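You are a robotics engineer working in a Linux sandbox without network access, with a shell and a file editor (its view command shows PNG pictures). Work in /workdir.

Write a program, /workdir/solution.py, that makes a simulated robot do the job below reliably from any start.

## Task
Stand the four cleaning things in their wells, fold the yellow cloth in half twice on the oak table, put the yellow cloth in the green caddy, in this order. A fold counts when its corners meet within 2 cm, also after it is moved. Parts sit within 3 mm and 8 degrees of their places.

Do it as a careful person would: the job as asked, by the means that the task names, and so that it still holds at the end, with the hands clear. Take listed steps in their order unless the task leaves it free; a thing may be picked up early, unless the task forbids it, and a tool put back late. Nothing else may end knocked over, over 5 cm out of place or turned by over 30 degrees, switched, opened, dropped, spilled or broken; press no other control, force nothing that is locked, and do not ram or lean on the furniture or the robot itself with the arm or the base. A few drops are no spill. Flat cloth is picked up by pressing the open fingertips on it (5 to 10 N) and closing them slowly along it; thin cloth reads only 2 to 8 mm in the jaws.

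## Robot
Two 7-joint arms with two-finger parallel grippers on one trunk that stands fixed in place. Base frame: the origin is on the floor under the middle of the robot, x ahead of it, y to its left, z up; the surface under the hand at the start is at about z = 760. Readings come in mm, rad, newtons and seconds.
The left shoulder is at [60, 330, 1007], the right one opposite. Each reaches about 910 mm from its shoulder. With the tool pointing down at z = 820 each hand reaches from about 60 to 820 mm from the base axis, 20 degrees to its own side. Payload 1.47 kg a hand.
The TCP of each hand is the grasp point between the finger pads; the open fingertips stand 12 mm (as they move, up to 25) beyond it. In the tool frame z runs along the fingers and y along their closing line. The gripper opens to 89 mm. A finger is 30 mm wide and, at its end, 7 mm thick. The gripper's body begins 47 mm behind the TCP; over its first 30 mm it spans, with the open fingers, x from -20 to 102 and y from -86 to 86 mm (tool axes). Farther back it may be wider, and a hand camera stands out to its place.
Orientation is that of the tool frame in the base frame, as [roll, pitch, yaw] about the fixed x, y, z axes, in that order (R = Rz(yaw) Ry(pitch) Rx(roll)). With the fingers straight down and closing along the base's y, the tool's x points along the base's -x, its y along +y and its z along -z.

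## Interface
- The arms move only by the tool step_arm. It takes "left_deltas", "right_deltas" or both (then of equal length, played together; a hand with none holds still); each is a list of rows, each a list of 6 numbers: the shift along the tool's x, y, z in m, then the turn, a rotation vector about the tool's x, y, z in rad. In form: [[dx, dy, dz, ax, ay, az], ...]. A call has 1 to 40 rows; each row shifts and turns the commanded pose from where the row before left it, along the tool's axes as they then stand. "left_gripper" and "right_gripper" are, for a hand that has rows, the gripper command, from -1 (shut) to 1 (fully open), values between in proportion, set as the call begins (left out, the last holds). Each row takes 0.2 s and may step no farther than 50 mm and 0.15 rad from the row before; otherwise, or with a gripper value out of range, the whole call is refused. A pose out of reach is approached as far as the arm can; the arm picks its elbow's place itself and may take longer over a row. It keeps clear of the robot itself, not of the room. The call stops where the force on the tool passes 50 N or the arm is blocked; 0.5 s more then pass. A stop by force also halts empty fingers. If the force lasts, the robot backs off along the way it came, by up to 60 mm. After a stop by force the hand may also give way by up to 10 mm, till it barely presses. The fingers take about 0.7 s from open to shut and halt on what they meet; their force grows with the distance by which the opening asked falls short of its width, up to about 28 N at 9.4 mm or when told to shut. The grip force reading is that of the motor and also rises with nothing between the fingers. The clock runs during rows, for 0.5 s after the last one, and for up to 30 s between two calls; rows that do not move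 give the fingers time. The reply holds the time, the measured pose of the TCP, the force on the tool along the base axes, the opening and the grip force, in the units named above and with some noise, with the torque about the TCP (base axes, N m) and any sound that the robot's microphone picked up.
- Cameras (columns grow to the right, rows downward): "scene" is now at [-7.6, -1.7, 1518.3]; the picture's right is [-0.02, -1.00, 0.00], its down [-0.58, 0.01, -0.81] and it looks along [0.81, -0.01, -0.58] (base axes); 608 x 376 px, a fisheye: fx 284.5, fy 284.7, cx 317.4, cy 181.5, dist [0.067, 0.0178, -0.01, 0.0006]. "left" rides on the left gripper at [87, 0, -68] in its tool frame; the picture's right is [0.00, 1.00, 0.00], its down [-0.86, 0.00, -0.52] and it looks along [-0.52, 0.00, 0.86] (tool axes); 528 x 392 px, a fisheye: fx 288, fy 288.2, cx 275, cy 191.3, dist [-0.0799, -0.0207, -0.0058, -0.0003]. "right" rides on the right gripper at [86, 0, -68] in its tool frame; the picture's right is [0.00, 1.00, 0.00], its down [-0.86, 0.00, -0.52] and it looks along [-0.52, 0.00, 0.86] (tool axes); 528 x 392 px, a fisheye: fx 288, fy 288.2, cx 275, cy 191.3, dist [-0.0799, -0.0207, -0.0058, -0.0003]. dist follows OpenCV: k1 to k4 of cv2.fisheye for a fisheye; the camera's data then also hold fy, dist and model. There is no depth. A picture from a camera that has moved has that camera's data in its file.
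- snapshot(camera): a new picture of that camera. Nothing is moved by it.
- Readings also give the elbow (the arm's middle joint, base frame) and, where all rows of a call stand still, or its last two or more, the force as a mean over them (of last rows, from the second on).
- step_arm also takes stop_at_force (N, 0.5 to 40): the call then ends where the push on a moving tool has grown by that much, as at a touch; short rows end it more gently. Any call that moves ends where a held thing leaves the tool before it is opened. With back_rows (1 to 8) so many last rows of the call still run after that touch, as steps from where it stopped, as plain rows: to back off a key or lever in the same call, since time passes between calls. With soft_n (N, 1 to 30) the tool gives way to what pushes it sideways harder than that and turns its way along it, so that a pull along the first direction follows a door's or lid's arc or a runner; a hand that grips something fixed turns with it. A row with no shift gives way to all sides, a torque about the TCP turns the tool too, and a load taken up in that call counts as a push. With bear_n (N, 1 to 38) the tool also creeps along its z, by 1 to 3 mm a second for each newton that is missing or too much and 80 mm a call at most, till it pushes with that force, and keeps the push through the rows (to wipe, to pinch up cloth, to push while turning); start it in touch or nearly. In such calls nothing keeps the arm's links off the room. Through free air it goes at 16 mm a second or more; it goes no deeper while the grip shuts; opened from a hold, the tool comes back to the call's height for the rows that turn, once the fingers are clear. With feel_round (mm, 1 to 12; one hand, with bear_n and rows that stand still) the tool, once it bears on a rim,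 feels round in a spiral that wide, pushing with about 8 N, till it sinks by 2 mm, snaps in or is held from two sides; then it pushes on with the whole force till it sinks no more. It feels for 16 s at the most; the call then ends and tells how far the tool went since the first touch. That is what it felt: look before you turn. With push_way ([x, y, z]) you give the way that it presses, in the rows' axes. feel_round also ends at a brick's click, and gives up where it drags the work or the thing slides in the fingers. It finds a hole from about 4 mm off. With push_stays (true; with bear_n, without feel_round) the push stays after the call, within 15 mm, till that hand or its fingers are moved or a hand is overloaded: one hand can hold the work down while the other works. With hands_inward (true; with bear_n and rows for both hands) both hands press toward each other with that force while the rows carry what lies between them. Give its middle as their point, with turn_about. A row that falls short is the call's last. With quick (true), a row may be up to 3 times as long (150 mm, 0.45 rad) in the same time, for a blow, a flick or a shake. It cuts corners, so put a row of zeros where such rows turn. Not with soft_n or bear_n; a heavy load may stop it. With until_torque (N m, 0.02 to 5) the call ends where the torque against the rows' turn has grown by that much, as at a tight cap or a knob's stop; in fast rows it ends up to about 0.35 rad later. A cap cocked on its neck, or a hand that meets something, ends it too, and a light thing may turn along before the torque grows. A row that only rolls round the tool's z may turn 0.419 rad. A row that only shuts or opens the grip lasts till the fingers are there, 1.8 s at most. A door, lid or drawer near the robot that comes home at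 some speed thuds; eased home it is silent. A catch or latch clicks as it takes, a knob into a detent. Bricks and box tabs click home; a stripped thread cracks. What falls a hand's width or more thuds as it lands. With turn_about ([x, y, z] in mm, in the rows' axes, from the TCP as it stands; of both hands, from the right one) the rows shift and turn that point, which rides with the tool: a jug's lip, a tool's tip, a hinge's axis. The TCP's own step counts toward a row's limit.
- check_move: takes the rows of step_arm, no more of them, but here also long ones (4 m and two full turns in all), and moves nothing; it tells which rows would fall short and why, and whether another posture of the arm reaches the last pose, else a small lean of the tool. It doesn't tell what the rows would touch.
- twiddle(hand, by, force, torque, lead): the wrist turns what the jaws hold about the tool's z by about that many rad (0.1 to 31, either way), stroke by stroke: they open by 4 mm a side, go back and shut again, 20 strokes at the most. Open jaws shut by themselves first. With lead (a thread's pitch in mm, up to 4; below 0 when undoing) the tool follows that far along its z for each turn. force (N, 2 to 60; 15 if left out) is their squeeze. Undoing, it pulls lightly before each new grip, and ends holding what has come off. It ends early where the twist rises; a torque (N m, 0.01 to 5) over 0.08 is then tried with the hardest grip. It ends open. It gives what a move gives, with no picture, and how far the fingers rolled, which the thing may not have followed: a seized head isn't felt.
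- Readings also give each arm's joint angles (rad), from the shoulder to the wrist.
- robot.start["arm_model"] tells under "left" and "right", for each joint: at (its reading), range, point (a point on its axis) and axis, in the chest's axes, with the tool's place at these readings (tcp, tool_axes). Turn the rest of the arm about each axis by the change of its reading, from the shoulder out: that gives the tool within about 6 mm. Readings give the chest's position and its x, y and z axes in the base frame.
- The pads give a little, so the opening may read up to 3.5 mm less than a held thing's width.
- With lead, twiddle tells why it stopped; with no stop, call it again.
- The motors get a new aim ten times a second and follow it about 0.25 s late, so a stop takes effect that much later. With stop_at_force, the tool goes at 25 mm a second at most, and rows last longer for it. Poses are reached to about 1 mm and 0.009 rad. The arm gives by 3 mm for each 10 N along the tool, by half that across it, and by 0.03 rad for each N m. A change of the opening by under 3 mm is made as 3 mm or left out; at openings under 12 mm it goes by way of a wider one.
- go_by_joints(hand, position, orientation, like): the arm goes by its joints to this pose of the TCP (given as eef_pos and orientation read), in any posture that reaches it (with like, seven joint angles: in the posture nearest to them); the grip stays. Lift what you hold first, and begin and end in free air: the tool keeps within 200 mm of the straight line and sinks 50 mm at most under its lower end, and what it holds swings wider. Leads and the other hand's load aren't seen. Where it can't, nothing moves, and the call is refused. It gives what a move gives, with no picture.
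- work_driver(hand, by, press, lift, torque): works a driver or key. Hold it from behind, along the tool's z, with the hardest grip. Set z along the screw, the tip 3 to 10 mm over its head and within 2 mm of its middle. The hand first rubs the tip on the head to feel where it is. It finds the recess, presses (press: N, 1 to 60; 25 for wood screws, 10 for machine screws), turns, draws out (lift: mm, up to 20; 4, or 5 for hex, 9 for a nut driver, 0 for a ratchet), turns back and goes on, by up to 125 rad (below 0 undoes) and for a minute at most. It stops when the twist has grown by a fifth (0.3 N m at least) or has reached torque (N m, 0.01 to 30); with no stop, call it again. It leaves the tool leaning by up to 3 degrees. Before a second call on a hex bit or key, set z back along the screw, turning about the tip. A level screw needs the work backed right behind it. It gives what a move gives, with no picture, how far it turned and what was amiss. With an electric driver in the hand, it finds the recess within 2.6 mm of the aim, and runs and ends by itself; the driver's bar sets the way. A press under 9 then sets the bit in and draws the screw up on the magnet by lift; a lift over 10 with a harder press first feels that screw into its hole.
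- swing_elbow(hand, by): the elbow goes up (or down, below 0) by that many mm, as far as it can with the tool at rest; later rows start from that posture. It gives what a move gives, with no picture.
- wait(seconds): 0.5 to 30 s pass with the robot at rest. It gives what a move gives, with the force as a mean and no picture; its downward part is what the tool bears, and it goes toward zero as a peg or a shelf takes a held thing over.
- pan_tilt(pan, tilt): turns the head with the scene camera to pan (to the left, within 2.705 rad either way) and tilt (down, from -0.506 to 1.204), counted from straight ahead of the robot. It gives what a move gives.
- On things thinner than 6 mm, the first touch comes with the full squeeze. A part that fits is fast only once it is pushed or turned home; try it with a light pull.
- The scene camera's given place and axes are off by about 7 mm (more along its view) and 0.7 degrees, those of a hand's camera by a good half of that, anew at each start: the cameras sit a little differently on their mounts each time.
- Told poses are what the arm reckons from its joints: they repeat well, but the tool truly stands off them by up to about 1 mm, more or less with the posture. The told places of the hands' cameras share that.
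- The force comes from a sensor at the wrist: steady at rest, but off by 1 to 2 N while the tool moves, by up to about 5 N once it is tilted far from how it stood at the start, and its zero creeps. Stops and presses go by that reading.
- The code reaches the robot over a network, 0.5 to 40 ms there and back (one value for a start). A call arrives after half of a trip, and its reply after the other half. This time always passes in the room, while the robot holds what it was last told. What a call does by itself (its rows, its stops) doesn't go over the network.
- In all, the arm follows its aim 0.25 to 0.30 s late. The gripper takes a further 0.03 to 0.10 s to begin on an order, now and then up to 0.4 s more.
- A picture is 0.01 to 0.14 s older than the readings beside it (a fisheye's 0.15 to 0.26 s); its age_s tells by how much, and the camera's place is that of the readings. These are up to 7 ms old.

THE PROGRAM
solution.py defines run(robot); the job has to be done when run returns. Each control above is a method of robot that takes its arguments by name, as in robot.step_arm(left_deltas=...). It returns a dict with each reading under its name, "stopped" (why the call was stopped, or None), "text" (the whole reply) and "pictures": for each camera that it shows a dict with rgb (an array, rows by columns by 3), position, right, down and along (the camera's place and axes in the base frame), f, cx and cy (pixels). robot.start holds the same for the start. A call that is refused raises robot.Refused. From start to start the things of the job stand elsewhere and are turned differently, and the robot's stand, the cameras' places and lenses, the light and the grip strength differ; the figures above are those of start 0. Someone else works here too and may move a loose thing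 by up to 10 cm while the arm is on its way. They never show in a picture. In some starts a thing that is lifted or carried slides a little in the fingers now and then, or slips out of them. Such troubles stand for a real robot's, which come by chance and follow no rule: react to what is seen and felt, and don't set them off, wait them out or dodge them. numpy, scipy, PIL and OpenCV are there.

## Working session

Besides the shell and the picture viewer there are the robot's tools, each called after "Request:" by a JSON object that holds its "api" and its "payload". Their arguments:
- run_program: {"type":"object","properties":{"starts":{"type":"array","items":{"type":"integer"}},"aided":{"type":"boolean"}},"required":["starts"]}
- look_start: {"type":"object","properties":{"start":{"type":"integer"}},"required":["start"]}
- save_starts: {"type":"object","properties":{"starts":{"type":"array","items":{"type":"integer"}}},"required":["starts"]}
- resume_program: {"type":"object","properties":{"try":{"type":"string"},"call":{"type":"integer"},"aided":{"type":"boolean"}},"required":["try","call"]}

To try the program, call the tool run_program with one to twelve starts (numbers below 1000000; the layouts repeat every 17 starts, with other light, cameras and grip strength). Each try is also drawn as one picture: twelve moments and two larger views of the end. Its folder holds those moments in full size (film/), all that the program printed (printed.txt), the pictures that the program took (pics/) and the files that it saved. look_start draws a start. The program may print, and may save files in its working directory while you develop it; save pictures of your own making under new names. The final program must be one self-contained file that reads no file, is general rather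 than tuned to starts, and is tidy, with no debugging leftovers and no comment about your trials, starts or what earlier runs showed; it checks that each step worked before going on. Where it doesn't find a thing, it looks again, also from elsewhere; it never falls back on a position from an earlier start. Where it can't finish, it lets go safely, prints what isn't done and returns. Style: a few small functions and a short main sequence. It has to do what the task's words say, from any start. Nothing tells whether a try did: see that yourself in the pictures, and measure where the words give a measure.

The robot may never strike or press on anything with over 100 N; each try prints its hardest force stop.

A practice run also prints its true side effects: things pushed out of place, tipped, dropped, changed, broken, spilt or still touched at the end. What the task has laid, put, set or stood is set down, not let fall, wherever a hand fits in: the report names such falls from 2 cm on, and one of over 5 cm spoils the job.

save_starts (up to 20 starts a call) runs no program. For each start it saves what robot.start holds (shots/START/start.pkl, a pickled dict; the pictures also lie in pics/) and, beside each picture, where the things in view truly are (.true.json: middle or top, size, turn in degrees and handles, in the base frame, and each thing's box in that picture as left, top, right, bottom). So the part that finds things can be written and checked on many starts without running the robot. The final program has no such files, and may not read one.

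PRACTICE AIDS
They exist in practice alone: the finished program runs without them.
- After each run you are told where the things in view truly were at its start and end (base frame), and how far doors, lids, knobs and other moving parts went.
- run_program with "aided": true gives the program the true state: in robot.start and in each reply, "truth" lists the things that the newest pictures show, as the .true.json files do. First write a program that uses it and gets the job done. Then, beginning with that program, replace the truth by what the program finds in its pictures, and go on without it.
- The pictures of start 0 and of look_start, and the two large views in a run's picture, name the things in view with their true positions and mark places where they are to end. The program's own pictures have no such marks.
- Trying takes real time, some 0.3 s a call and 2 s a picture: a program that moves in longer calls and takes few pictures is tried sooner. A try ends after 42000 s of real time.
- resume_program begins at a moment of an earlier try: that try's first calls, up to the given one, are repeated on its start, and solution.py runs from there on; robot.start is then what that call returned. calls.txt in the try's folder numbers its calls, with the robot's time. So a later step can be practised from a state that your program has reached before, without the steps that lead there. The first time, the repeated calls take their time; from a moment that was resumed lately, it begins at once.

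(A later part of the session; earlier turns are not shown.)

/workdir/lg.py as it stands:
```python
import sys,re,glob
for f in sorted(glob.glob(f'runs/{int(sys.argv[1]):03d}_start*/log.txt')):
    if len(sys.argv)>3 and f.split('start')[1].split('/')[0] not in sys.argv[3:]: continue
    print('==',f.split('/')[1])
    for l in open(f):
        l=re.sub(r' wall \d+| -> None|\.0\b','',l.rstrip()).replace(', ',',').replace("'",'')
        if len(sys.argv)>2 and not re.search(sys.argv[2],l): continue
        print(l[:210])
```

Request:
{"api": "run_program", "payload": {"starts": [103,104,107,109,110,111,112,113,114,115,116,118], "aided": true}}

```text
start 103: the program ran to its end; ended at 394 s after 242 calls; force stops 0; side effects: none; picture: runs/055_start103/film.png
truly, at the start (base frame, mm): green caddy middle [561.0, 137.0, 773.0], turned 74.0 degrees; screen spray middle [745.0, 388.0, 818.0], turned -130.0 degrees; alcohol bottle middle [471.0, 366.0, 805.0], turned 39.0 degrees; swab tube middle [521.0, 478.0, 804.0], turned 45.0 degrees; lens brush middle [592.0, 329.0, 805.0], turned -108.0 degrees; yellow cloth middle [640.0, -189.0, 777.0], its own corners [[630.0, -119.0, 775.0], [603.0, -195.0, 761.0], [634.0, -328.0, 761.0], [720.0, -107.0, 761.0]], 31% lying open; green caddy top [569.0, 165.0, 764.0], turned 74.0 degrees
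truly, at the end (base frame, mm): green caddy middle [561.0, 137.0, 773.0], turned 74.0 degrees; screen spray middle [471.0, 65.0, 822.0], turned -167.0 degrees; alcohol bottle middle [523.0, 50.0, 809.0], turned 10.0 degrees; swab tube middle [570.0, 36.0, 808.0], turned 7.0 degrees; lens brush middle [609.0, 25.0, 809.0], turned -128.0 degrees; yellow cloth middle [575.0, 159.0, 774.0], its own corners [[485.0, 130.0, 769.0], [499.0, 126.0, 777.0], [484.0, 123.0, 773.0], [485.0, 125.0, 769.0]], 20% lying open; oak table top [970.0, -320.0, 760.0], turned -90.0 degrees; green caddy top [569.0, 165.0, 764.0], turned 74.0 degrees; cover screw middle [615.0, -638.0, 799.0], turned -94.0 degrees; cover screw middle [655.0, -641.0, 799.0], turned -94.0 degrees; brick cover middle [630.0, -715.0, 797.0], turned -94.0 degrees; cross screwdriver middle [505.0, -730.0, 775.0], turned -88.0 degrees; grey power brick middle [630.0, -715.0, 777.0], turned -94.0 degrees; cover screw middle [605.0, -790.0, 799.0], turned -94.0 degrees; mains connector middle [765.0, 173.0, 767.0], turned 0.0 degrees; cover screw middle [644.0, -792.0, 799.0], turned -94.0 degrees
truly, parts that move: fan tester switch turns from -9 (shut) to 9 (open) degrees: -9 at the start, -9 to -9 on the way, -9 at the end; load switch turns from -9 (shut) to 9 (open) degrees: -9 at the start, -9 to -9 on the way, -9 at the end; current dial turns from 0 (shut) to 240 (open) degrees: -0 at the start, -0 to -0 on the way, -0 at the end; quiet fan rotor turns from 0 (shut) to 360 (open) degrees: 0 at the start, 0 to 0 on the way, 0 at the end; blower rotor turns from 0 (shut) to 360 (open) degrees: 0 at the start, 0 to 0 on the way, 0 at the end
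Done.

start 104: the program ran to its end; ended at 475 s after 294 calls; force stops 0; side effects: none; picture: runs/055_start104/film.png
truly, at the start (base frame, mm): green caddy middle [591.0, 18.0, 773.0], turned -105.0 degrees; screen spray middle [544.0, 333.0, 818.0], turned 149.0 degrees; alcohol bottle middle [539.0, 224.0, 805.0], turned -149.0 degrees; swab tube middle [726.0, 286.0, 804.0], turned 84.0 degrees; lens brush middle [788.0, 270.0, 805.0], turned -53.0 degrees; yellow cloth middle [547.0, -363.0, 775.0], its own corners [[544.0, -278.0, 767.0], [511.0, -359.0, 761.0], [529.0, -490.0, 761.0], [638.0, -295.0, 761.0]], 29% lying open; green caddy top [584.0, -10.0, 764.0], turned -105.0 degrees; fan tester switch middle [755.0, -92.0, 788.0], turned to -9.0 degrees (shut -9.0, open 9.0); fan tester middle [790.0, -100.0, 776.0], turned -90.0 degrees; mains connector middle [765.0, 23.0, 767.0], turned 0.0 degrees
truly, at the end (base frame, mm): green caddy middle [593.0, 18.0, 773.0], turned -105.0 degrees; screen spray middle [681.0, 91.0, 822.0], turned 126.0 degrees; alcohol bottle middle [628.0, 105.0, 809.0], turned -115.0 degrees; swab tube middle [582.0, 118.0, 808.0], turned 66.0 degrees; lens brush middle [542.0, 129.0, 809.0], turned -97.0 degrees; yellow cloth middle [577.0, -16.0, 774.0], its own corners [[491.0, -48.0, 765.0], [501.0, -44.0, 773.0], [490.0, -45.0, 769.0], [489.0, -48.0, 767.0]], 23% lying open; oak table top [970.0, -470.0, 760.0], turned -90.0 degrees; green caddy top [585.0, -10.0, 764.0], turned -105.0 degrees; mains connector middle [765.0, 23.0, 767.0], turned 0.0 degrees; cover screw middle [615.0, -788.0, 799.0], turned -94.0 degrees; fan tester switch middle [755.0, -92.0, 788.0], turned to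 -9.0 degrees (shut -9.0, open 9.0); cover screw middle [655.0, -791.0, 799.0], turned -94.0 degrees; parts dish middle [765.0, -640.0, 770.0], turned -90.0 degrees; load switch middle [879.0, 31.0, 818.0], turned to -9.0 degrees (shut -9.0, open 9.0); fan tester middle [790.0, -100.0, 776.0], turned -90.0 degrees; current dial middle [877.0, -27.0, 825.0], turned to -0.0 degrees (shut 0.0, open 240.0)
truly, parts that move: fan tester switch turns from -9 (shut) to 9 (open) degrees: -9 at the start, -9 to -9 on the way, -9 at the end; load switch turns from -9 (shut) to 9 (open) degrees: -9 at the start, -9 to -9 on the way, -9 at the end; current dial turns from 0 (shut) to 240 (open) degrees: -0 at the start, -0 to -0 on the way, -0 at the end; power block switch turns from -9 (shut) to 9 (open) degrees: -9 at the start, -9 to -9 on the way, -9 at the end; blower rotor turns from 0 (shut) to 360 (open) degrees: 0 at the start, 0 to 0 on the way, 0 at the end
Done.

start 107: the program ran to its end; ended at 64 s after 43 calls; force stops 3, the hardest at 50 N; side effects: none; picture: runs/055_start107/film.png
truly, at the start (base frame, mm): green caddy middle [532.0, 247.0, 773.0], turned -172.0 degrees; screen spray middle [577.0, 442.0, 818.0], turned 170.0 degrees; alcohol bottle middle [724.0, 472.0, 805.0], turned -3.0 degrees; swab tube middle [482.0, 467.0, 804.0], turned 84.0 degrees; lens brush middle [716.0, 394.0, 805.0], turned -84.0 degrees; yellow cloth middle [547.0, -99.0, 777.0], its own corners [[581.0, -36.0, 768.0], [516.0, -81.0, 761.0], [515.0, -222.0, 761.0], [649.0, -79.0, 762.0]], 25% lying open; green caddy top [503.0, 243.0, 764.0], turned -172.0 degrees; fan tester switch middle [705.0, 58.0, 788.0], turned to -9.0 degrees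 (shut -9.0, open 9.0); fan tester middle [741.0, 50.0, 776.0], turned -90.0 degrees; fan tester battery middle [782.0, 50.0, 771.0], turned -90.0 degrees; mains connector middle [715.0, 173.0, 767.0], turned 0.0 degrees
truly, at the end (base frame, mm): green caddy middle [531.0, 246.0, 773.0], turned -172.0 degrees; screen spray middle [577.0, 442.0, 818.0], turned 170.0 degrees; alcohol bottle middle [724.0, 472.0, 805.0], turned -3.0 degrees; swab tube middle [482.0, 467.0, 804.0], turned 84.0 degrees; lens brush middle [614.0, 336.0, 809.0], turned -34.0 degrees; yellow cloth middle [547.0, -99.0, 777.0], its own corners [[581.0, -36.0, 768.0], [516.0, -81.0, 761.0], [515.0, -222.0, 761.0], [649.0, -79.0, 762.0]], 25% lying open; green caddy top [503.0, 242.0, 764.0], turned -172.0 degrees; cover screw middle [565.0, -638.0, 799.0], turned -94.0 degrees; cover screw middle [605.0, -641.0, 799.0], turned -94.0 degrees; brick cover middle [580.0, -715.0, 797.0], turned -94.0 degrees; grey power brick middle [580.0, -715.0, 777.0], turned -94.0 degrees; mains connector middle [715.0, 173.0, 767.0], turned 0.0 degrees; cross screwdriver middle [455.0, -730.0, 775.0], turned -88.0 degrees; parts dish middle [715.0, -490.0, 770.0], turned -90.0 degrees; cover screw middle [555.0, -790.0, 799.0], turned -94.0 degrees; cover screw middle [594.0, -792.0, 799.0], turned -94.0 degrees
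truly, parts that move: fan tester switch turns from -9 (shut) to 9 (open) degrees: -9 at the start, -9 to -9 on the way, -9 at the end; current dial turns from 0 (shut) to 240 (open) degrees: -0 at the start, -0 to -0 on the way, -0 at the end; load switch turns from -9 (shut) to 9 (open) degrees: -9 at the start, -9 to -9 on the way, -9 at the end
Not done: standing the cleaning things in their wells, spreading the cloth, the first fold, the second fold, putting the cloth in the caddy (the arm was stopped (stopped in row 2 (left hand): the force on the tool passed its limit at 50 N (the readings are from after the stop); the commanded pose is now the measured one)).

start 109: the program ran to its end; ended at 388 s after 247 calls; force stops 0; side effects: none; picture: runs/055_start109/film.png
truly, at the start (base frame, mm): green caddy middle [597.0, 51.0, 773.0], turned -94.0 degrees; screen spray middle [697.0, 237.0, 818.0], turned 176.0 degrees; alcohol bottle middle [568.0, 318.0, 805.0], turned 33.0 degrees; swab tube middle [778.0, 268.0, 804.0], turned -141.0 degrees; lens brush middle [610.0, 215.0, 805.0], turned -107.0 degrees; yellow cloth middle [598.0, -306.0, 774.0], its own corners [[617.0, -236.0, 761.0], [557.0, -301.0, 761.0], [596.0, -440.0, 761.0], [692.0, -270.0, 761.0]], 25% lying open; green caddy top [595.0, 22.0, 764.0], turned -94.0 degrees; fan tester switch middle [755.0, -42.0, 788.0], turned to -9.0 degrees (shut -9.0, open 9.0)
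truly, at the end (base frame, mm): green caddy middle [598.0, 50.0, 773.0], turned -94.0 degrees; screen spray middle [671.0, 141.0, 822.0], turned 175.0 degrees; alcohol bottle middle [615.0, 143.0, 809.0], turned 33.0 degrees; swab tube middle [567.0, 147.0, 808.0], turned -147.0 degrees; lens brush middle [527.0, 149.0, 809.0], turned -6.0 degrees; yellow cloth middle [588.0, 15.0, 772.0], its own corners [[522.0, -46.0, 765.0], [523.0, -42.0, 774.0], [513.0, -45.0, 770.0], [513.0, -46.0, 767.0]], 24% lying open; oak table top [970.0, -420.0, 760.0], turned -90.0 degrees; green caddy top [596.0, 22.0, 764.0], turned -94.0 degrees; cover screw middle [615.0, -738.0, 799.0], turned -94.0 degrees; cover screw middle [655.0, -741.0, 799.0], turned -94.0 degrees; mains connector middle [765.0, 73.0, 767.0], turned 0.0 degrees; fan tester switch middle [755.0, -42.0, 788.0], turned to -9.0 degrees (shut -9.0, open 9.0); parts dish middle [765.0, -590.0, 770.0], turned -90.0 degrees; brick cover middle [630.0, -815.0, 797.0], turned -94.0 degrees; fan tester middle [790.0, -50.0, 776.0], turned -90.0 degrees; load switch middle [879.0, 81.0, 818.0], turned to -9.0 degrees (shut -9.0, open 9.0)
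truly, parts that move: fan tester switch turns from -9 (shut) to 9 (open) degrees: -9 at the start, -9 to -9 on the way, -9 at the end; current dial turns from 0 (shut) to 240 (open) degrees: -0 at the start, -0 to -0 on the way, -0 at the end; load switch turns from -9 (shut) to 9 (open) degrees: -9 at the start, -9 to -9 on the way, -9 at the end; power block switch turns from -9 (shut) to 9 (open) degrees: -9 at the start, -9 to -9 on the way, -9 at the end; blower rotor turns from 0 (shut) to 360 (open) degrees: 0 at the start, 0 to 0 on the way, 0 at the end
Done.

start 110: the program ran to its end; ended at 464 s after 290 calls; force stops 0; side effects: none; picture: runs/055_start110/film.png
truly, at the start (base frame, mm): green caddy middle [640.0, 100.0, 773.0], turned -86.0 degrees; screen spray middle [625.0, 379.0, 818.0], turned 126.0 degrees; alcohol bottle middle [735.0, 457.0, 805.0], turned -103.0 degrees; swab tube middle [537.0, 500.0, 804.0], turned 22.0 degrees; lens brush middle [742.0, 324.0, 805.0], turned -67.0 degrees; yellow cloth middle [684.0, -161.0, 776.0], its own corners [[696.0, -92.0, 765.0], [648.0, -161.0, 761.0], [687.0, -288.0, 767.0], [781.0, -112.0, 761.0]], 25% lying open; green caddy top [642.0, 71.0, 764.0], turned -86.0 degrees
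truly, at the end (base frame, mm): green caddy middle [639.0, 99.0, 773.0], turned -87.0 degrees; screen spray middle [701.0, 197.0, 822.0], turned 126.0 degrees; alcohol bottle middle [645.0, 194.0, 809.0], turned -110.0 degrees; swab tube middle [597.0, 192.0, 808.0], turned 4.0 degrees; lens brush middle [556.0, 189.0, 809.0], turned -83.0 degrees; yellow cloth middle [632.0, 67.0, 773.0], its own corners [[565.0, 5.0, 769.0], [578.0, -2.0, 774.0], [567.0, -7.0, 776.0], [565.0, -1.0, 771.0]], 24% lying open; oak table top [1020.0, -320.0, 760.0], turned -90.0 degrees; green caddy top [641.0, 71.0, 764.0], turned -87.0 degrees; cover screw middle [665.0, -638.0, 799.0], turned -94.0 degrees; cover screw middle [705.0, -641.0, 799.0], turned -94.0 degrees; cross screwdriver middle [555.0, -730.0, 775.0], turned -88.0 degrees; brick cover middle [680.0, -715.0, 797.0], turned -94.0 degrees; fan tester switch middle [805.0, 58.0, 788.0], turned to -9.0 degrees (shut -9.0, open 9.0); mains connector middle [815.0, 174.0, 767.0], turned 0.0 degrees; grey power brick middle [680.0, -715.0, 777.0], turned -94.0 degrees; cover screw middle [655.0, -789.0, 799.0], turned -94.0 degrees
truly, parts that move: current dial turns from 0 (shut) to 240 (open) degrees: -0 at the start, -0 to -0 on the way, -0 at the end; fan tester switch turns from -9 (shut) to 9 (open) degrees: -9 at the start, -9 to -9 on the way, -9 at the end; load switch turns from -9 (shut) to 9 (open) degrees: -9 at the start, -9 to -9 on the way, -9 at the end; quiet fan rotor turns from 0 (shut) to 360 (open) degrees: 0 at the start, 0 to 0 on the way, 0 at the end; blower rotor turns from 0 (shut) to 360 (open) degrees: 0 at the start, 0 to 0 on the way, 0 at the end
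Done.

start 111: the program ran to its end; ended at 187 s after 130 calls; force stops 0; side effects: none; picture: runs/055_start111/film.png
truly, at the start (base frame, mm): green caddy middle [589.0, 88.0, 773.0], turned -104.0 degrees; screen spray middle [508.0, 404.0, 818.0], turned 110.0 degrees; alcohol bottle middle [564.0, 286.0, 805.0], turned -66.0 degrees; swab tube middle [493.0, 274.0, 804.0], turned 23.0 degrees; lens brush middle [748.0, 409.0, 805.0], turned -86.0 degrees; yellow cloth middle [632.0, -227.0, 776.0], its own corners [[601.0, -157.0, 761.0], [595.0, -242.0, 761.0], [652.0, -354.0, 775.0], [689.0, -143.0, 761.0]], 26% lying open; green caddy top [582.0, 60.0, 764.0], turned -104.0 degrees; fan tester switch middle [755.0, 8.0, 788.0], turned to -9.0 degrees (shut -9.0, open 9.0); fan tester middle [790.0, 0.0, 776.0], turned -90.0 degrees
truly, at the end (base frame, mm): green caddy middle [589.0, 88.0, 773.0], turned -104.0 degrees; screen spray middle [508.0, 404.0, 818.0], turned 110.0 degrees; alcohol bottle middle [604.0, 178.0, 821.0], turned -39.0 degrees; swab tube middle [573.0, 190.0, 809.0], turned 39.0 degrees; lens brush middle [536.0, 198.0, 809.0], turned -151.0 degrees; yellow cloth middle [632.0, -227.0, 776.0], its own corners [[601.0, -157.0, 761.0], [595.0, -242.0, 761.0], [652.0, -354.0, 775.0], [689.0, -143.0, 761.0]], 26% lying open; green caddy top [582.0, 60.0, 764.0], turned -104.0 degrees; cover screw middle [615.0, -688.0, 799.0], turned -94.0 degrees; mains connector middle [765.0, 123.0, 767.0], turned 0.0 degrees; cover screw middle [655.0, -691.0, 799.0], turned -94.0 degrees; fan tester switch middle [755.0, 8.0, 788.0], turned to -9.0 degrees (shut -9.0, open 9.0); brick cover middle [630.0,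 -765.0, 797.0], turned -94.0 degrees; fan tester middle [790.0, 0.0, 776.0], turned -90.0 degrees; cross screwdriver middle [505.0, -780.0, 775.0], turned -88.0 degrees; grey power brick middle [630.0, -765.0, 777.0], turned -94.0 degrees; parts dish middle [765.0, -540.0, 770.0], turned -90.0 degrees
truly, parts that move: fan tester switch turns from -9 (shut) to 9 (open) degrees: -9 at the start, -9 to -9 on the way, -9 at the end; load switch turns from -9 (shut) to 9 (open) degrees: -9 at the start, -9 to -9 on the way, -9 at the end; current dial turns from 0 (shut) to 240 (open) degrees: -0 at the start, -0 to -0 on the way, -0 at the end
Not done: standing the cleaning things in their wells, spreading the cloth, the first fold, the second fold, putting the cloth in the caddy (a place is out of reach).

start 112: the program ran to its end; ended at 221 s after 149 calls; force stops 0; side effects: none; picture: runs/055_start112/film.png
truly, at the start (base frame, mm): green caddy middle [552.0, 147.0, 773.0], turned -91.0 degrees; screen spray middle [729.0, 434.0, 818.0], turned 142.0 degrees; alcohol bottle middle [712.0, 151.0, 805.0], turned 37.0 degrees; swab tube middle [567.0, 341.0, 804.0], turned -79.0 degrees; lens brush middle [691.0, 222.0, 805.0], turned -98.0 degrees; yellow cloth middle [577.0, -186.0, 776.0], its own corners [[580.0, -130.0, 769.0], [535.0, -189.0, 761.0], [580.0, -310.0, 761.0], [661.0, -107.0, 761.0]], 27% lying open; green caddy top [551.0, 118.0, 764.0], turned -91.0 degrees
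truly, at the end (base frame, mm): green caddy middle [563.0, 154.0, 773.0], turned -92.0 degrees; screen spray middle [729.0, 434.0, 818.0], turned 142.0 degrees; alcohol bottle middle [713.0, 151.0, 805.0], turned 52.0 degrees; swab tube middle [529.0, 248.0, 808.0], turned -84.0 degrees; lens brush middle [487.0, 250.0, 809.0], turned 174.0 degrees; yellow cloth middle [577.0, -186.0, 776.0], its own corners [[580.0, -130.0, 769.0], [535.0, -189.0, 761.0], [580.0, -310.0, 761.0], [661.0, -107.0, 761.0]], 27% lying open; green caddy top [562.0, 125.0, 764.0], turned -92.0 degrees; mains connector middle [765.0, 123.0, 767.0], turned 0.0 degrees; current dial middle [877.0, 73.0, 825.0], turned to -0.0 degrees (shut 0.0, open 240.0); cover screw middle [615.0, -688.0, 799.0], turned -94.0 degrees; cover screw middle [655.0, -691.0, 799.0], turned -94.0 degrees; fan tester middle [790.0, 0.0, 776.0], turned -90.0 degrees; load tester middle [914.0, 100.0, 789.0], turned -90.0 degrees; fan tester battery middle [832.0, 0.0, 771.0], turned -90.0 degrees; brick cover middle [630.0, -765.0, 797.0], turned -94.0 degrees; cross screwdriver middle [505.0, -780.0, 775.0], turned -88.0 degrees
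truly, parts that move: fan tester switch turns from -9 (shut) to 9 (open) degrees: -9 at the start, -9 to -9 on the way, -9 at the end; current dial turns from 0 (shut) to 240 (open) degrees: -0 at the start, -0 to -0 on the way, -0 at the end; load switch turns from -9 (shut) to 9 (open) degrees: -9 at the start, -9 to -9 on the way, -9 at the end
Not done: standing the cleaning things in their wells, spreading the cloth, the first fold, the second fold, putting the cloth in the caddy (the alcohol bottle does not go into its well).

start 113: the program ran to its end; ended at 589 s after 379 calls; force stops 0; side effects: none; picture: runs/055_start113/film.png
truly, at the start (base frame, mm): green caddy middle [575.0, 162.0, 773.0], turned 114.0 degrees; screen spray middle [506.0, 408.0, 818.0], turned -118.0 degrees; alcohol bottle middle [600.0, 359.0, 805.0], turned -151.0 degrees; swab tube middle [781.0, 446.0, 804.0], turned 82.0 degrees; lens brush middle [683.0, 392.0, 805.0], turned -90.0 degrees; yellow cloth middle [594.0, -161.0, 776.0], its own corners [[600.0, -96.0, 771.0], [562.0, -157.0, 761.0], [595.0, -280.0, 761.0], [678.0, -93.0, 761.0]], 25% lying open; green caddy top [563.0, 188.0, 764.0], turned 114.0 degrees; fan tester switch middle [755.0, 8.0, 788.0], turned to -9.0 degrees (shut -9.0, open 9.0); fan tester middle [790.0, 0.0, 776.0], turned -90.0 degrees
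truly, at the end (base frame, mm): green caddy middle [576.0, 162.0, 773.0], turned 115.0 degrees; screen spray middle [555.0, 49.0, 822.0], turned -158.0 degrees; alcohol bottle middle [604.0, 72.0, 809.0], turned -111.0 degrees; swab tube middle [649.0, 92.0, 808.0], turned 94.0 degrees; lens brush middle [686.0, 109.0, 809.0], turned -72.0 degrees; yellow cloth middle [563.0, 184.0, 771.0], its own corners [[530.0, 91.0, 765.0], [535.0, 97.0, 774.0], [534.0, 91.0, 775.0], [530.0, 91.0, 768.0]], 25% lying open; green caddy top [564.0, 188.0, 764.0], turned 115.0 degrees; cover screw middle [615.0, -688.0, 799.0], turned -94.0 degrees; cover screw middle [655.0, -691.0, 799.0], turned -94.0 degrees; brick cover middle [630.0, -765.0, 797.0], turned -94.0 degrees; cross screwdriver middle [505.0, -780.0, 775.0], turned -88.0 degrees; grey power brick middle [630.0, -765.0, 777.0], turned -94.0 degrees; mains connector middle [765.0, 123.0, 767.0], turned 0.0 degrees; parts dish middle [765.0, -540.0, 770.0], turned -90.0 degrees; cover screw middle [605.0, -840.0, 799.0], turned -94.0 degrees; fan tester switch middle [755.0, 8.0, 788.0], turned to -9.0 degrees (shut -9.0, open 9.0)
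truly, parts that move: fan tester switch turns from -9 (shut) to 9 (open) degrees: -9 at the start, -9 to -9 on the way, -9 at the end; current dial turns from 0 (shut) to 240 (open) degrees: -0 at the start, -0 to -0 on the way, -0 at the end; load switch turns from -9 (shut) to 9 (open) degrees: -9 at the start, -9 to -9 on the way, -9 at the end; power block switch turns from -9 (shut) to 9 (open) degrees: -9 at the start, -9 to -9 on the way, -9 at the end; quiet fan rotor turns from 0 (shut) to 360 (open) degrees: 0 at the start, 0 to 0 on the way, 0 at the end; blower rotor turns from 0 (shut) to 360 (open) degrees: 0 at the start, 0 to 0 on the way, 0 at the end
Done.

start 114: the program ran to its end; ended at 497 s after 322 calls; force stops 0; side effects: none; picture: runs/055_start114/film.png
truly, at the start (base frame, mm): green caddy middle [568.0, -21.0, 773.0], turned -81.0 degrees; screen spray middle [751.0, 321.0, 818.0], turned 107.0 degrees; alcohol bottle middle [546.0, 352.0, 805.0], turned 34.0 degrees; swab tube middle [536.0, 206.0, 804.0], turned 127.0 degrees; lens brush middle [669.0, 215.0, 805.0], turned -100.0 degrees; yellow cloth middle [608.0, -329.0, 776.0], its own corners [[602.0, -260.0, 770.0], [571.0, -327.0, 761.0], [608.0, -451.0, 764.0], [700.0, -263.0, 761.0]], 27% lying open; green caddy top [573.0, -50.0, 764.0], turned -81.0 degrees; fan tester switch middle [755.0, -42.0, 788.0], turned to -9.0 degrees (shut -9.0, open 9.0)
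truly, at the end (base frame, mm): green caddy middle [569.0, -22.0, 773.0], turned -81.0 degrees; screen spray middle [620.0, 81.0, 822.0], turned 118.0 degrees; alcohol bottle middle [566.0, 73.0, 809.0], turned 38.0 degrees; swab tube middle [518.0, 65.0, 808.0], turned 146.0 degrees; lens brush middle [477.0, 59.0, 809.0], turned -105.0 degrees; yellow cloth middle [568.0, -317.0, 762.0], its own corners [[424.0, -165.0, 762.0], [425.0, -455.0, 762.0], [674.0, -462.0, 761.0], [710.0, -176.0, 761.0]], 94% lying open; green caddy top [574.0, -50.0, 764.0], turned -81.0 degrees; mains connector middle [765.0, 73.0, 767.0], turned 0.0 degrees; fan tester switch middle [755.0, -42.0, 788.0], turned to -9.0 degrees (shut -9.0, open 9.0); parts dish middle [765.0, -590.0, 770.0], turned -90.0 degrees; fan tester middle [790.0, -50.0, 776.0], turned -90.0 degrees; cross screwdriver middle [505.0, -830.0, 775.0], turned -88.0 degrees
truly, parts that move: fan tester switch turns from -9 (shut) to 9 (open) degrees: -9 at the start, -9 to -9 on the way, -9 at the end; load switch turns from -9 (shut) to 9 (open) degrees: -9 at the start, -9 to -9 on the way, -9 at the end; current dial turns from 0 (shut) to 240 (open) degrees: -0 at the start, -0 to -0 on the way, -0 at the end; power block switch turns from -9 (shut) to 9 (open) degrees: -9 at the start, -9 to -9 on the way, -9 at the end; blower rotor turns from 0 (shut) to 360 (open) degrees: 0 at the start, 0 to 0 on the way, 0 at the end
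Not done: the first fold, the second fold, putting the cloth in the caddy (its middle cannot be pinched).

start 115: the program ran to its end; ended at 229 s after 151 calls; force stops 0; side effects: none; picture: runs/055_start115/film.png
truly, at the start (base frame, mm): green caddy middle [546.0, 8.0, 773.0], turned -89.0 degrees; screen spray middle [439.0, 278.0, 818.0], turned 171.0 degrees; alcohol bottle middle [774.0, 129.0, 805.0], turned 175.0 degrees; swab tube middle [584.0, 246.0, 804.0], turned 39.0 degrees; lens brush middle [687.0, 153.0, 805.0], turned -61.0 degrees; yellow cloth middle [590.0, -317.0, 776.0], its own corners [[612.0, -248.0, 761.0], [553.0, -302.0, 761.0], [550.0, -438.0, 761.0], [698.0, -287.0, 761.0]], 27% lying open; green caddy top [546.0, -21.0, 764.0], turned -89.0 degrees; fan tester switch middle [705.0, -92.0, 788.0], turned to -9.0 degrees (shut -9.0, open 9.0); fan tester middle [740.0, -100.0, 776.0], turned -90.0 degrees
truly, at the end (base frame, mm): green caddy middle [546.0, 8.0, 773.0], turned -89.0 degrees; screen spray middle [439.0, 278.0, 818.0], turned 171.0 degrees; alcohol bottle middle [529.0, 43.0, 809.0], turned -169.0 degrees; swab tube middle [507.0, 101.0, 808.0], turned 47.0 degrees; lens brush middle [467.0, 100.0, 809.0], turned 63.0 degrees; yellow cloth middle [590.0, -317.0, 776.0], its own corners [[612.0, -248.0, 761.0], [553.0, -302.0, 761.0], [550.0, -438.0, 761.0], [698.0, -287.0, 761.0]], 27% lying open; green caddy top [547.0, -21.0, 764.0], turned -89.0 degrees; mains connector middle [715.0, 23.0, 767.0], turned 0.0 degrees; fan tester switch middle [705.0, -92.0, 788.0], turned to -9.0 degrees (shut -9.0, open 9.0); parts dish middle [715.0, -640.0, 770.0], turned -90.0 degrees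; cover screw middle [565.0, -788.0, 799.0], turned -94.0 degrees; cover screw middle [605.0, -791.0, 799.0], turned -94.0 degrees; fan tester middle [740.0, -100.0, 776.0], turned -90.0 degrees; brick cover middle [580.0, -865.0, 797.0], turned -94.0 degrees; grey power brick middle [580.0, -865.0, 777.0], turned -94.0 degrees; base cover middle [841.0, -419.0, 800.0], turned -94.0 degrees
truly, parts that move: fan tester switch turns from -9 (shut) to 9 (open) degrees: -9 at the start, -9 to -9 on the way, -9 at the end; load switch turns from -9 (shut) to 9 (open) degrees: -9 at the start, -9 to -9 on the way, -9 at the end; current dial turns from 0 (shut) to 240 (open) degrees: -0 at the start, -0 to -0 on the way, -0 at the end
Not done: standing the cleaning things in their wells, spreading the cloth, the first fold, the second fold, putting the cloth in the caddy (the alcohol bottle cannot be picked up).

start 116: the program ran to its end; ended at 673 s after 382 calls; force stops 0; side effects: none; picture: runs/055_start116/film.png
truly, at the start (base frame, mm): green caddy middle [554.0, 6.0, 773.0], turned 180.0 degrees; screen spray middle [444.0, 238.0, 818.0], turned 29.0 degrees; alcohol bottle middle [561.0, 195.0, 805.0], turned -46.0 degrees; swab tube middle [701.0, 206.0, 804.0], turned 26.0 degrees; lens brush middle [645.0, 172.0, 805.0], turned -75.0 degrees; yellow cloth middle [550.0, -303.0, 774.0], its own corners [[583.0, -238.0, 767.0], [514.0, -280.0, 761.0], [488.0, -410.0, 761.0], [656.0, -278.0, 761.0]], 28% lying open; oak table top [920.0, -520.0, 760.0], turned -90.0 degrees; green caddy top [525.0, 6.0, 764.0], turned 180.0 degrees; fan tester switch middle [705.0, -142.0, 788.0], turned to -9.0 degrees (shut -9.0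, open 9.0); fan tester middle [740.0, -150.0, 776.0], turned -90.0 degrees; mains connector middle [715.0, -27.0, 767.0], turned 0.0 degrees
truly, at the end (base frame, mm): green caddy middle [562.0, -5.0, 773.0], turned -180.0 degrees; screen spray middle [657.0, -71.0, 822.0], turned -42.0 degrees; alcohol bottle middle [657.0, -16.0, 809.0], turned -130.0 degrees; swab tube middle [657.0, 31.0, 808.0], turned -50.0 degrees; lens brush middle [657.0, 73.0, 809.0], turned 95.0 degrees; yellow cloth middle [523.0, -11.0, 773.0], its own corners [[467.0, 63.0, 767.0], [471.0, 57.0, 771.0], [469.0, 66.0, 770.0], [465.0, 62.0, 768.0]], 23% lying open; oak table top [920.0, -520.0, 760.0], turned -90.0 degrees; green caddy top [533.0, -6.0, 764.0], turned -180.0 degrees; mains connector middle [715.0, -27.0, 767.0], turned 0.0 degrees; parts dish middle [715.0, -690.0, 770.0], turned -90.0 degrees; fan tester switch middle [705.0, -142.0, 788.0], turned to -9.0 degrees (shut -9.0, open 9.0); load switch middle [829.0, -19.0, 818.0], turned to -9.0 degrees (shut -9.0, open 9.0); cover screw middle [565.0, -838.0, 799.0], turned -94.0 degrees; current dial middle [827.0, -77.0, 825.0], turned to -0.0 degrees (shut 0.0, open 240.0); cover screw middle [605.0, -841.0, 799.0], turned -94.0 degrees; fan tester middle [740.0, -150.0, 776.0], turned -90.0 degrees
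truly, parts that move: fan tester switch turns from -9 (shut) to 9 (open) degrees: -9 at the start, -9 to -9 on the way, -9 at the end; load switch turns from -9 (shut) to 9 (open) degrees: -9 at the start, -9 to -9 on the way, -9 at the end; current dial turns from 0 (shut) to 240 (open) degrees: -0 at the start, -0 to -0 on the way, -0 at the end; power block switch turns from -9 (shut) to 9 (open) degrees: -9 at the start, -9 to -9 on the way, -9 at the end; quiet fan rotor turns from 0 (shut) to 360 (open) degrees: 0 at the start, 0 to 0 on the way, 0 at the end; blower rotor turns from 0 (shut) to 360 (open) degrees: 0 at the start, 0 to 0 on the way, 0 at the end
Done.

start 118: the program ran to its end; ended at 371 s after 236 calls; force stops 0; side effects: none; picture: runs/055_start118/film.png
truly, at the start (base frame, mm): green caddy middle [585.0, 153.0, 773.0], turned -90.0 degrees; screen spray middle [722.0, 419.0, 818.0], turned 24.0 degrees; alcohol bottle middle [572.0, 388.0, 805.0], turned 172.0 degrees; swab tube middle [737.0, 303.0, 804.0], turned 143.0 degrees; lens brush middle [657.0, 381.0, 805.0], turned -113.0 degrees; yellow cloth middle [564.0, -162.0, 775.0], its own corners [[593.0, -96.0, 765.0], [531.0, -148.0, 761.0], [517.0, -283.0, 761.0], [671.0, -125.0, 761.0]], 29% lying open; green caddy top [585.0, 124.0, 764.0], turned -90.0 degrees
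truly, at the end (base frame, mm): green caddy middle [585.0, 153.0, 773.0], turned -90.0 degrees; screen spray middle [652.0, 247.0, 822.0], turned 15.0 degrees; alcohol bottle middle [597.0, 246.0, 809.0], turned 165.0 degrees; swab tube middle [549.0, 247.0, 808.0], turned 171.0 degrees; lens brush middle [507.0, 247.0, 809.0], turned 8.0 degrees; yellow cloth middle [584.0, 117.0, 773.0], its own corners [[524.0, 47.0, 765.0], [533.0, 46.0, 772.0], [519.0, 44.0, 768.0], [516.0, 47.0, 767.0]], 24% lying open; oak table top [970.0, -370.0, 760.0], turned -90.0 degrees; green caddy top [585.0, 124.0, 764.0], turned -90.0 degrees; cover screw middle [615.0, -688.0, 799.0], turned -94.0 degrees; cover screw middle [655.0, -691.0, 799.0], turned -94.0 degrees; brick cover middle [630.0, -765.0, 797.0], turned -94.0 degrees; cross screwdriver middle [505.0, -780.0, 775.0], turned -88.0 degrees; mains connector middle [765.0, 123.0, 767.0], turned 0.0 degrees; grey power brick middle [630.0, -765.0, 777.0], turned -94.0 degrees; parts dish middle [765.0, -540.0, 770.0], turned -90.0 degrees; fan tester switch middle [755.0, 8.0, 788.0], turned to -9.0 degrees (shut -9.0, open 9.0)
truly, parts that move: fan tester switch turns from -9 (shut) to 9 (open) degrees: -9 at the start, -9 to -9 on the way, -9 at the end; current dial turns from 0 (shut) to 240 (open) degrees: -0 at the start, -0 to -0 on the way, -0 at the end; load switch turns from -9 (shut) to 9 (open) degrees: -9 at the start, -9 to -9 on the way, -9 at the end; blower rotor turns from 0 (shut) to 360 (open) degrees: 0 at the start, 0 to 0 on the way, 0 at the end
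Done.
```

```bash
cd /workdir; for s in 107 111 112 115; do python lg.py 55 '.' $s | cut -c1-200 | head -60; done
```

```text
== 055_start107
fit_mount -> [1.05,1.92,5.05,-1.75,1.7,-0.57] c 21 t 21.7
fit_mount -> [-0.49,3.49,-4.04,2.76,-0.75,1.2] c 21 t 21.7
   shut 18 26.3
pick_item lens brush -> [0,46.9] T [715,394,939] 1 c 32 t 49.7
   ! call 39 [stop_at_force] stopped in row 17 (left hand): the force on the tool passed its limit at 50 N (the readings are from after the l[614.3,337,812.4] F[0.8,0.4,2.3] w18
   ! call 40 [] stopped in row 1 (left hand): the force on the tool passed its limit at 50 N (the readings are from after the  l[614.5,337.7,811.3] F[0.9,0.1,1.3] w26.9
   ! call 41 [] stopped in row 2 (left hand): the force on the tool passed its limit at 50 N (the readings are from after the  l[614.3,337.4,811.6] F[1.1,0,1.8] w27.2
XX insert_item Failed(the arm was stopped (stopped in row 2 (left hand): the force on the tool passed its limit at 50 N (the readings are from after the stop); the commanded  line [718,578,1333,433] l
XX stand_items Failed(the arm was stopped (stopped in row 2 (left hand): the force on the tool passed its limit at 50 N (the readings are from after the stop); the commanded  line [741,730,718,578,133
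let_go c 43 t 64.5
FINAL T [[581,-36,768],[516,-81,761],[515,-222,761],[649,-79,762]] gaps [81,141,79,196] max 197 0.25 [T,[531,246],3.28]
END t 64.5
== 055_start111
fit_mount -> [-0.76,0.57,7.08,-0.36,-1.26,0.55] c 22 t 29.4
fit_mount -> [5.57,2.23,-5.13,-0.84,0.95,-0.35] c 22 t 29.4
   shut 18 27.5
pick_item lens brush -> [0,50.3] T [741,410,933] 1 c 33 t 59.5
   ! call 40 [stop_at_force] stopped in row 8 (left hand): touch l[538.3,196.3,835.5] F[0.4,-0.1,-0.6] w18
   ! call 48 [stop_at_force] stopped in row 9 (left hand): touch l[539.2,196.4,835.3] F[0.3,0.2,-0.4] w18
   ! call 56 [stop_at_force] stopped in row 17 (left hand): the force on the tool changed by as much as was asked; the commanded pose now l l[539.4,196.3,814] F[0.3,0.4,0] w18
insert_item lens brush -> True T [538,198,809] 0 c 58 t 94.3
in_well lens brush -> True T [538,198,809] 0 c 61 t 97.7
   shut 24 27.9
pick_item swab tube -> [0,61.8] T [494,274,935] 0 c 68 t 107.8
   ! call 75 [stop_at_force] stopped in row 10 (left hand): the force on the tool changed by as much as was asked; the commanded pose now l l[578.6,186.7,846.7] F[0.5,0.6,-0.6] w24
   ! call 83 [stop_at_force] stopped in row 17 (left hand): the force on the tool changed by as much as was asked; the commanded pose now l l[577.7,186.7,825.7] F[0.1,0.5,-0.2] w24
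insert_item swab tube -> True T [578,187,808] 0 c 85 t 132.7
in_well swab tube -> True T [578,187,808] 0 c 88 t 135.3
   shut 29.5 27.6
pick_item alcohol bottle -> [0,56.5] T [564,286,905] 2 c 95 t 147.7
   ! call 102 [stop_at_force] stopped in row 7 (left hand): touch l[623.1,174.6,849] F[1.2,0.5,-0.5] w29.2
   ! call 110 [stop_at_force] stopped in row 9 (left hand): touch l[623.8,175.7,849] F[0.5,0.5,0] w29.2
   ! call 118 [stop_at_force] stopped in row 7 (left hand): touch l[620.6,176.1,855.4] F[1.2,0.3,-0.8] w24.4
   SHORT {left: [622.8,176.6,869.4,-3.4,0,0]} {left: [626.1,174.1,881.2,-3.4,0,-0]} [[0.13,0.47,0.17,1.68,-0.09,0.99,0.06]] t: 181.7
left_eef_pos: [626.1,174.1,881.2]
left_orientation: [-3.14,-0.016,-0.269]
left_contact_force: [-2.3,-0.5,28.3]
left_torque: [-0.05,0.19,-0.02]
left_grip_width: 17.6
left_gripper_force
   CHECK every row is in reach
XX insert_item Failed(a place is out of reach) line [705,1333,437] l[626.1,174.1,881.2] F[-2.3,-0.5,28.3] w17.6 r[539.5,-560.2,1000.3] F[0,-0.2,0] w0 T [626,175,831] 2 c 125
XX stand_items Failed(a place is out of reach) line [741,730,705,1333,437] l[626.1,174.1,881.2] F[-2.3,-0.5,28.3] w17.6 r[539.5,-560.2,1000.3] F[0,-0.2,0] w0 c 125
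   ! call 127 [stop_at_force] stopped in row 1 (left hand): touch l[626.8,174.4,881.2] F[-0.5,0.4,2.4] w17.6
let_go c 130 t 186.9
FINAL T [[601,-157,761],[595,-242,761],[652,-354,775],[689,-143,761]] gaps [89,126,85,215] max 215 0.26 [T,[589,88],4.47]
END t 186.9
== 055_start112
fit_mount -> [-3.23,1.73,-3.45,-1.16,-0.55,-0.82] c 22 t 29.2
fit_mount -> [3.51,3.66,3.18,0.33,0.69,1.48] c 22 t 29.2
   shut 18 24.9
pick_item lens brush -> [0,51.5] T [690,221,933] 0 c 33 t 64.2
   ! call 40 [stop_at_force] stopped in row 17 (left hand): the force on the tool changed by as much as was asked; the commanded pose now l l[477.4,242.4,815.5] F[-0.4,0,0.9] w18
insert_item lens brush -> True T [476,243,809] 0 c 42 t 79.6
in_well lens brush -> True T [476,243,809] 0 c 45 t 82
   shut 23.6 24.9
pick_item swab tube -> [0,62] T [568,341,933] 1 c 52 t 92.3
   ! call 59 [stop_at_force] stopped in row 17 (left hand): the force on the tool changed by as much as was asked; the commanded pose now l l[516.4,241.4,825.8] F[-0.1,-0.1,-0.1] w23.6
insert_item swab tube -> True T [519,242,808] 0 c 61 t 105.7
in_well swab tube -> True T [519,242,808] 0 c 64 t 108.2
   shut 29.6 24.8
pick_item alcohol bottle -> [0,53.9] T [712,150,919] 0 c 71 t 119
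   ! call 78 [stop_at_force] stopped in row 11 (left hand): the force on the tool changed by as much as was asked; the commanded pose now l l[570.9,241.8,835.5] F[-0.5,0.1,1.5] w29.2
   ! call 86 [stop_at_force] stopped in row 8 (left hand): touch l[572.4,241.6,835.7] F[-0.1,-0.1,0] w29.2
   ! call 94 [stop_at_force] stopped in row 8 (left hand): touch l[573.7,242.3,835.4] F[-0.6,0,1.1] w29.2
   ! call 102 [stop_at_force] stopped in row 9 (left hand): touch l[573.2,241.7,835.3] F[-0.6,0.1,1.2] w29.2
   ! call 110 [stop_at_force] stopped in row 9 (left hand): touch l[576.7,242.9,835.6] F[-0.3,-0.2,0.4] w29.2
   ! call 118 [stop_at_force] stopped in row 9 (left hand): touch l[578.1,241.9,835.7] F[-0.2,-0.1,-0.2] w29.2
   ! call 126 [stop_at_force] stopped in row 9 (left hand): touch l[579.5,246.3,835.4] F[-0.2,0.1,0.9] w29.2
   ! call 134 [stop_at_force] stopped in row 6 (left hand): touch l[574.6,245.8,841.3] F[0.2,-0.1,0.2] w29.2
   ! call 142 [stop_at_force] stopped in row 8 (left hand): touch l[576.9,246.7,843.8] F[-0.1,0,-0.1] w29.2
XX insert_item Failed(the alcohol bottle does not go into its well) line [716] l[712.2,150.9,949.3] F[-0.1,-0.1,-0.7] w29.2 r[541,-558.1,999.6] F[0.3,0,0.1] w0 T [712,151,915] 0 c 144
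XX stand_items Failed(the alcohol bottle does not go into its well) line [741,730,716] l[712.2,150.9,949.3] F[-0.1,-0.1,-0.7] w29.2 r[541,-558.1,999.6] F[0.3,0,0.1] w0 c 144
   ! call 146 [stop_at_force] stopped in row 9 (left hand): touch l[713.3,150.4,839.5] F[0.1,0,0.6] w29.2
let_go c 149 t 220.7
FINAL T [[580,-130,769],[535,-189,761],[580,-310,761],[661,-107,761]] gaps [85,129,75,219] max 219 0.27 [T,[563,154],4.68]
END t 220.7
== 055_start115
fit_mount -> [-1.25,0.22,1.65,-0.47,-2.96,2.03] c 21 t 21.6
fit_mount -> [-3.32,2.59,6.62,2.94,-0.01,1.12] c 21 t 21.6
   shut 18 25.9
pick_item lens brush -> [0,49.9] T [686,154,934] 0 c 32 t 48.7
   ! call 39 [stop_at_force] stopped in row 17 (left hand): the force on the tool changed by as much as was asked; the commanded pose now l l[465.8,100.8,813.5] F[0,0.1,0.3] w18
insert_item lens brush -> True T [467,100,809] 0 c 41 t 65.2
in_well lens brush -> True T [467,100,809] 0 c 44 t 67.9
   shut 24.5 25.6
pick_item swab tube -> [0,63.3] T [584,246,933] 0 c 51 t 78.2
   ! call 58 [stop_at_force] stopped in row 17 (left hand): the force on the tool changed by as much as was asked; the commanded pose now l l[508.6,100.7,827] F[0.1,0,0.1] w24.5
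insert_item swab tube -> True T [507,101,808] 0 c 60 t 91.5
in_well swab tube -> True T [507,101,808] 0 c 63 t 93.8
   shut 29.3 26
pick_item alcohol bottle -> [0.15,55.9] T [755,133,935] 0 c 70 t 107.1
   ! call 71 [] stopped in row 6 (left hand): the held thing left the tool; the commanded pose is now the measured one l[545.6,46.1,975.7] F[0.1,-0.1,0] w0
insert_item alcohol bottle -> False T [529,43,809] 0 c 74 t 110.8
in_well alcohol bottle -> False T [529,43,809] 0 c 77 t 113.6
XX pick_item Failed(the alcohol bottle cannot be picked up) line [683] l[529.3,43.7,920.6] F[-0.1,-0.1,0.2] w49.9 r[540.1,-560,999.7] F[0.1,0.2,0.1] w0 T [529,43,809] 0 c 149
XX stand_items Failed(the alcohol bottle cannot be picked up) line [741,730,683] l[529.3,43.7,920.6] F[-0.1,-0.1,0.2] w49.9 r[540.1,-560,999.7] F[0.1,0.2,0.1] w0 c 149
let_go c 151 t 229.4
FINAL T [[612,-248,761],[553,-302,761],[550,-438,761],[698,-287,761]] gaps [94,136,80,211] max 211 0.27 [T,[546,8],4.73]
END t 229.4
```

```bash
cd /workdir; sed -n '/the cleaning things/,$p' old/src_051/p3.py
```

```text
# ---------------------------------------------------------------- the cleaning things

CRUISE = 890  # a height that clears all four things


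class Bench:
    """What has been seen of the table: its front edge, its bare part, the caddy, the items' feet and the cloth."""

    def __init__(self, arms):
        self.arms = arms
        self.edge = self.bare = self.lane = self.cloth = self.view = self.caddy = self.feet = None

    def look_over(self):
        views = survey(self.arms)
        self.arms.park(RIGHT)
        self.arms.park(LEFT)
        self.edge = front_edge(views)
        self.bare = bare_strips(views, self.edge)
        self.cloth = (self.edge + 160, -250)
        self.caddy = find_caddy(views, (580, 100), 260) or self.search('caddy', find_caddy)
        self.feet = {item: find_item(views[:4], item, (620, 300), 320, self.caddy) for item in ITEMS}

    def search(self, name, find):
        """Looks from one place after another till something is found."""
        for x, y in itertools.product((520, 700), (420, 220, 20)):
            self.arms.move({LEFT: viewpoint(LEFT, (x, y), 1130, -pi)}, opening=0)
            found = find([self.arms.look(LEFT)], (x, y), 220)
            if found is not None:
                return found
        raise Failed(f'the {name} is nowhere to be seen')

    def others(self, item):
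        return {other: foot for other, foot in self.feet.items() if other != item and foot is not None}

    def follow_caddy(self, view, doubt=6):
        """Notes where the caddy is now and tells whether it has been moved."""
        before = self.caddy
        found = find_caddy([view], before.middle, 120, before.yaw + np.arange(-10, 11) * .05) or before
        moved = norm(found.point(WELL_ROW) - before.point(WELL_ROW)) > 20
        self.caddy = found if moved else fit_caddy([view], before, doubt)
        return moved


def holding(item, foot, yaw, lean):
    """The pose that holds an item upright, the hand leaning about its closing line."""
    return pose(foot + [0, 0, item.grip], yaw, -lean * heading(yaw))


def room_for_hand(q, opening, feet):
    """The gap that the hand and its line of sight, coming down to this pose, leave to the items on these feet."""
    gaps = [25]
    for item, foot in feet.items():
        axis = foot + np.outer(np.arange(item.profile[-1][0], -100, -8), [0, 0, 1])
        x, y, z = ((axis - q[:3]) @ tool_axes(q)).T
        across = abs(y) - np.interp(-z, [-25, 0, 40], [opening / 2 + 10, opening / 2 + 25, 86])
        along = np.maximum(-20 - x, x - np.where(z < -38, 105, 20))
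        gaps.extend((np.hypot(across.clip(0), along.clip(0)) - width_of(item) / 2)[z < 35])
        gaps.append(np.hypot(x[0] - np.clip(x[0], 0, 60), y[0]) / 2)
    return min(gaps)


def best_yaw(item, foot, lean, others):
    """The yaw at which the left hand can best hold an item at this place, and how good it is."""
    def worth(turn):
        q = holding(item, foot, outward + turn, lean)
        excess = max(stretch_of(LEFT, raised(q, by)) - 638 for by in (0, 60))
        return room_for_hand(q, width_of(item) + 20, others) - 3 * max(excess, 0) - 2 * abs(turn)
    outward = azimuth(LEFT, foot) - pi
    turn = max(np.linspace(-2.4, 2.4, 33), key=worth)
    return outward + turn, worth(turn)


def above(q, z):
    """The pose at another height, drawn in toward the left shoulder if the arm needs it."""
    q = raised(q, z - q[2])
    while stretch_of(LEFT, q) > 638:
        q[:2] -= 3 * heading(azimuth(LEFT, q))
    return q


def in_jaws(arms, item):
    return abs(arms.read(LEFT, 'grip_width') - width_of(item) + 1) < 3


def pick_item(bench, item):
    """Grips the item where it stands now and lifts it. Returns the hand's lean and the grip's height."""
    arms, others = bench.arms, bench.others(item)
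    for _ in range(6):
        if bench.feet[item] is None:
            bench.feet[item] = bench.search(item.name, lambda views, *square: find_item(views, item, *square, bench.caddy))
        foot, well = bench.feet[item], at_height(bench.caddy.well(item), TRAY)
        lean = max((0, .15, .3, .45), key=lambda a: sum(best_yaw(item, p, a, others)[1] for p in (foot, well)) - 30 * a)
        yaw = best_yaw(item, foot, lean, others)[0]
        arms.move({LEFT: above(holding(item, foot, yaw, lean), CRUISE + 30)}, opening=width_of(item) + 20)
        bench.feet[item] = seen = find_item([arms.look(LEFT)], item, foot, 120, bench.caddy)
        if seen is None or norm(seen - foot) > 8:
            continue
        grip = holding(item, seen, yaw, lean)
        arms.move({LEFT: above(grip, TABLE + item.profile[-1][0] + 35)})
        if not arms.attempt({LEFT: grip}, stride=5, stop_at_force=8):
            arms.stay([LEFT], opening=0)
        height = arms.pose(LEFT)[2] - TABLE
        if not in_jaws(arms, item):
            arms.stay([LEFT], opening=width_of(item) + 20)
        arms.move({LEFT: raised(grip, 40)}, {LEFT: above(grip, CRUISE + item.grip)}, stride=30)
        if in_jaws(arms, item):
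            return lean, height
    raise Failed(f'the {item.name} cannot be picked up')


def insert_item(bench, item, lean, height):
    """Lowers the held item into its well, aiming by one picture of both, and lets go."""
    arms = bench.arms

    def carrying(xy, z):
        return {LEFT: above(pose(at_height(xy, 0), yaw, -lean * heading(yaw)), z + height)}

    def look_past_item(doubt):
        view, foot = arms.look(LEFT), arms.pose(LEFT)[:3] - [0, 0, height]
        seen = fit_item([view], item, foot, 25, 4)
        view.hide(silhouette(view, item, seen)[0])
        return bench.follow_caddy(view, doubt), (foot - seen)[:2]

    for miss in ((0, 0), (0, 0), (0, 0), (1.2, 0), (-1.2, 0), (0, 1.2), (0, -1.2), (2.4, 0), (-2.4, 0)):
        yaw = best_yaw(item, at_height(bench.caddy.well(item), TRAY), lean, bench.others(item))[0]
        arms.move(carrying(bench.caddy.point(-40), CRUISE + 30))
        look_past_item(6)
        arms.move(*(carrying(bench.caddy.well(item), z) for z in (CRUISE, RIM + 14)), stride=30)
        moved, offset = look_past_item(2)
        if not in_jaws(arms, item):
            raise Failed(f'the {item.name} has slipped from the jaws')
        aim = bench.caddy.well(item) + offset + turned(miss, yaw)
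        if not moved:
            arms.attempt(carrying(aim, RIM + 8), carrying(aim, TRAY - 5), stride=2.5, stop_at_force=4)
            if arms.pose(LEFT)[2] < TRAY + height + 8:
                break
            height = arms.pose(LEFT)[2] - RIM
        arms.move(carrying(arms.pose(LEFT)[:2], CRUISE))
    else:
        arms.move(carrying(bench.feet[item][:2], CRUISE))
        raise Failed(f'the {item.name} does not go into its well')
    arms.stay([LEFT], opening=width_of(item) + 14)
    arms.move({LEFT: raised(arms.pose(LEFT), 60)}, {LEFT: above(arms.pose(LEFT), CRUISE + 30)}, stride=25)
    bench.feet[item] = at_height(bench.caddy.well(item), TRAY)


def look_at_caddy(bench, yaw=ACROSS):
    bench.arms.move({LEFT: viewpoint(LEFT, bench.caddy.point(0), 1110, yaw)}, opening=0)
    view = bench.arms.look(LEFT)
    bench.follow_caddy(view)
    return view


def not_in_wells(bench):
    """The items that are seen in their wells from no side."""
    missing = ITEMS
    for yaw in (-pi, ACROSS, -pi / 2):
        if missing:
            view = look_at_caddy(bench, yaw)
            missing = [item for item in missing if likeness(view, item, grid(bench.caddy.well(item), 12, 2), TRAY).max() < .27]
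    return missing


def stand_items(bench):
    """Stands the items in their wells, from the well nearest to the left shoulder outward."""
    items = ITEMS
    for _ in range(2):
        for item in sorted(items, key=lambda item: norm(bench.caddy.well(item) - SHOULDER[LEFT][:2])):
            insert_item(bench, item, *pick_item(bench, item))
        items = not_in_wells(bench)
        if not items:
            return bench.arms.park(LEFT)
        bench.feet.update(dict.fromkeys(items))
    raise Failed(f'the {items[0].name} does not stand in its well')
```

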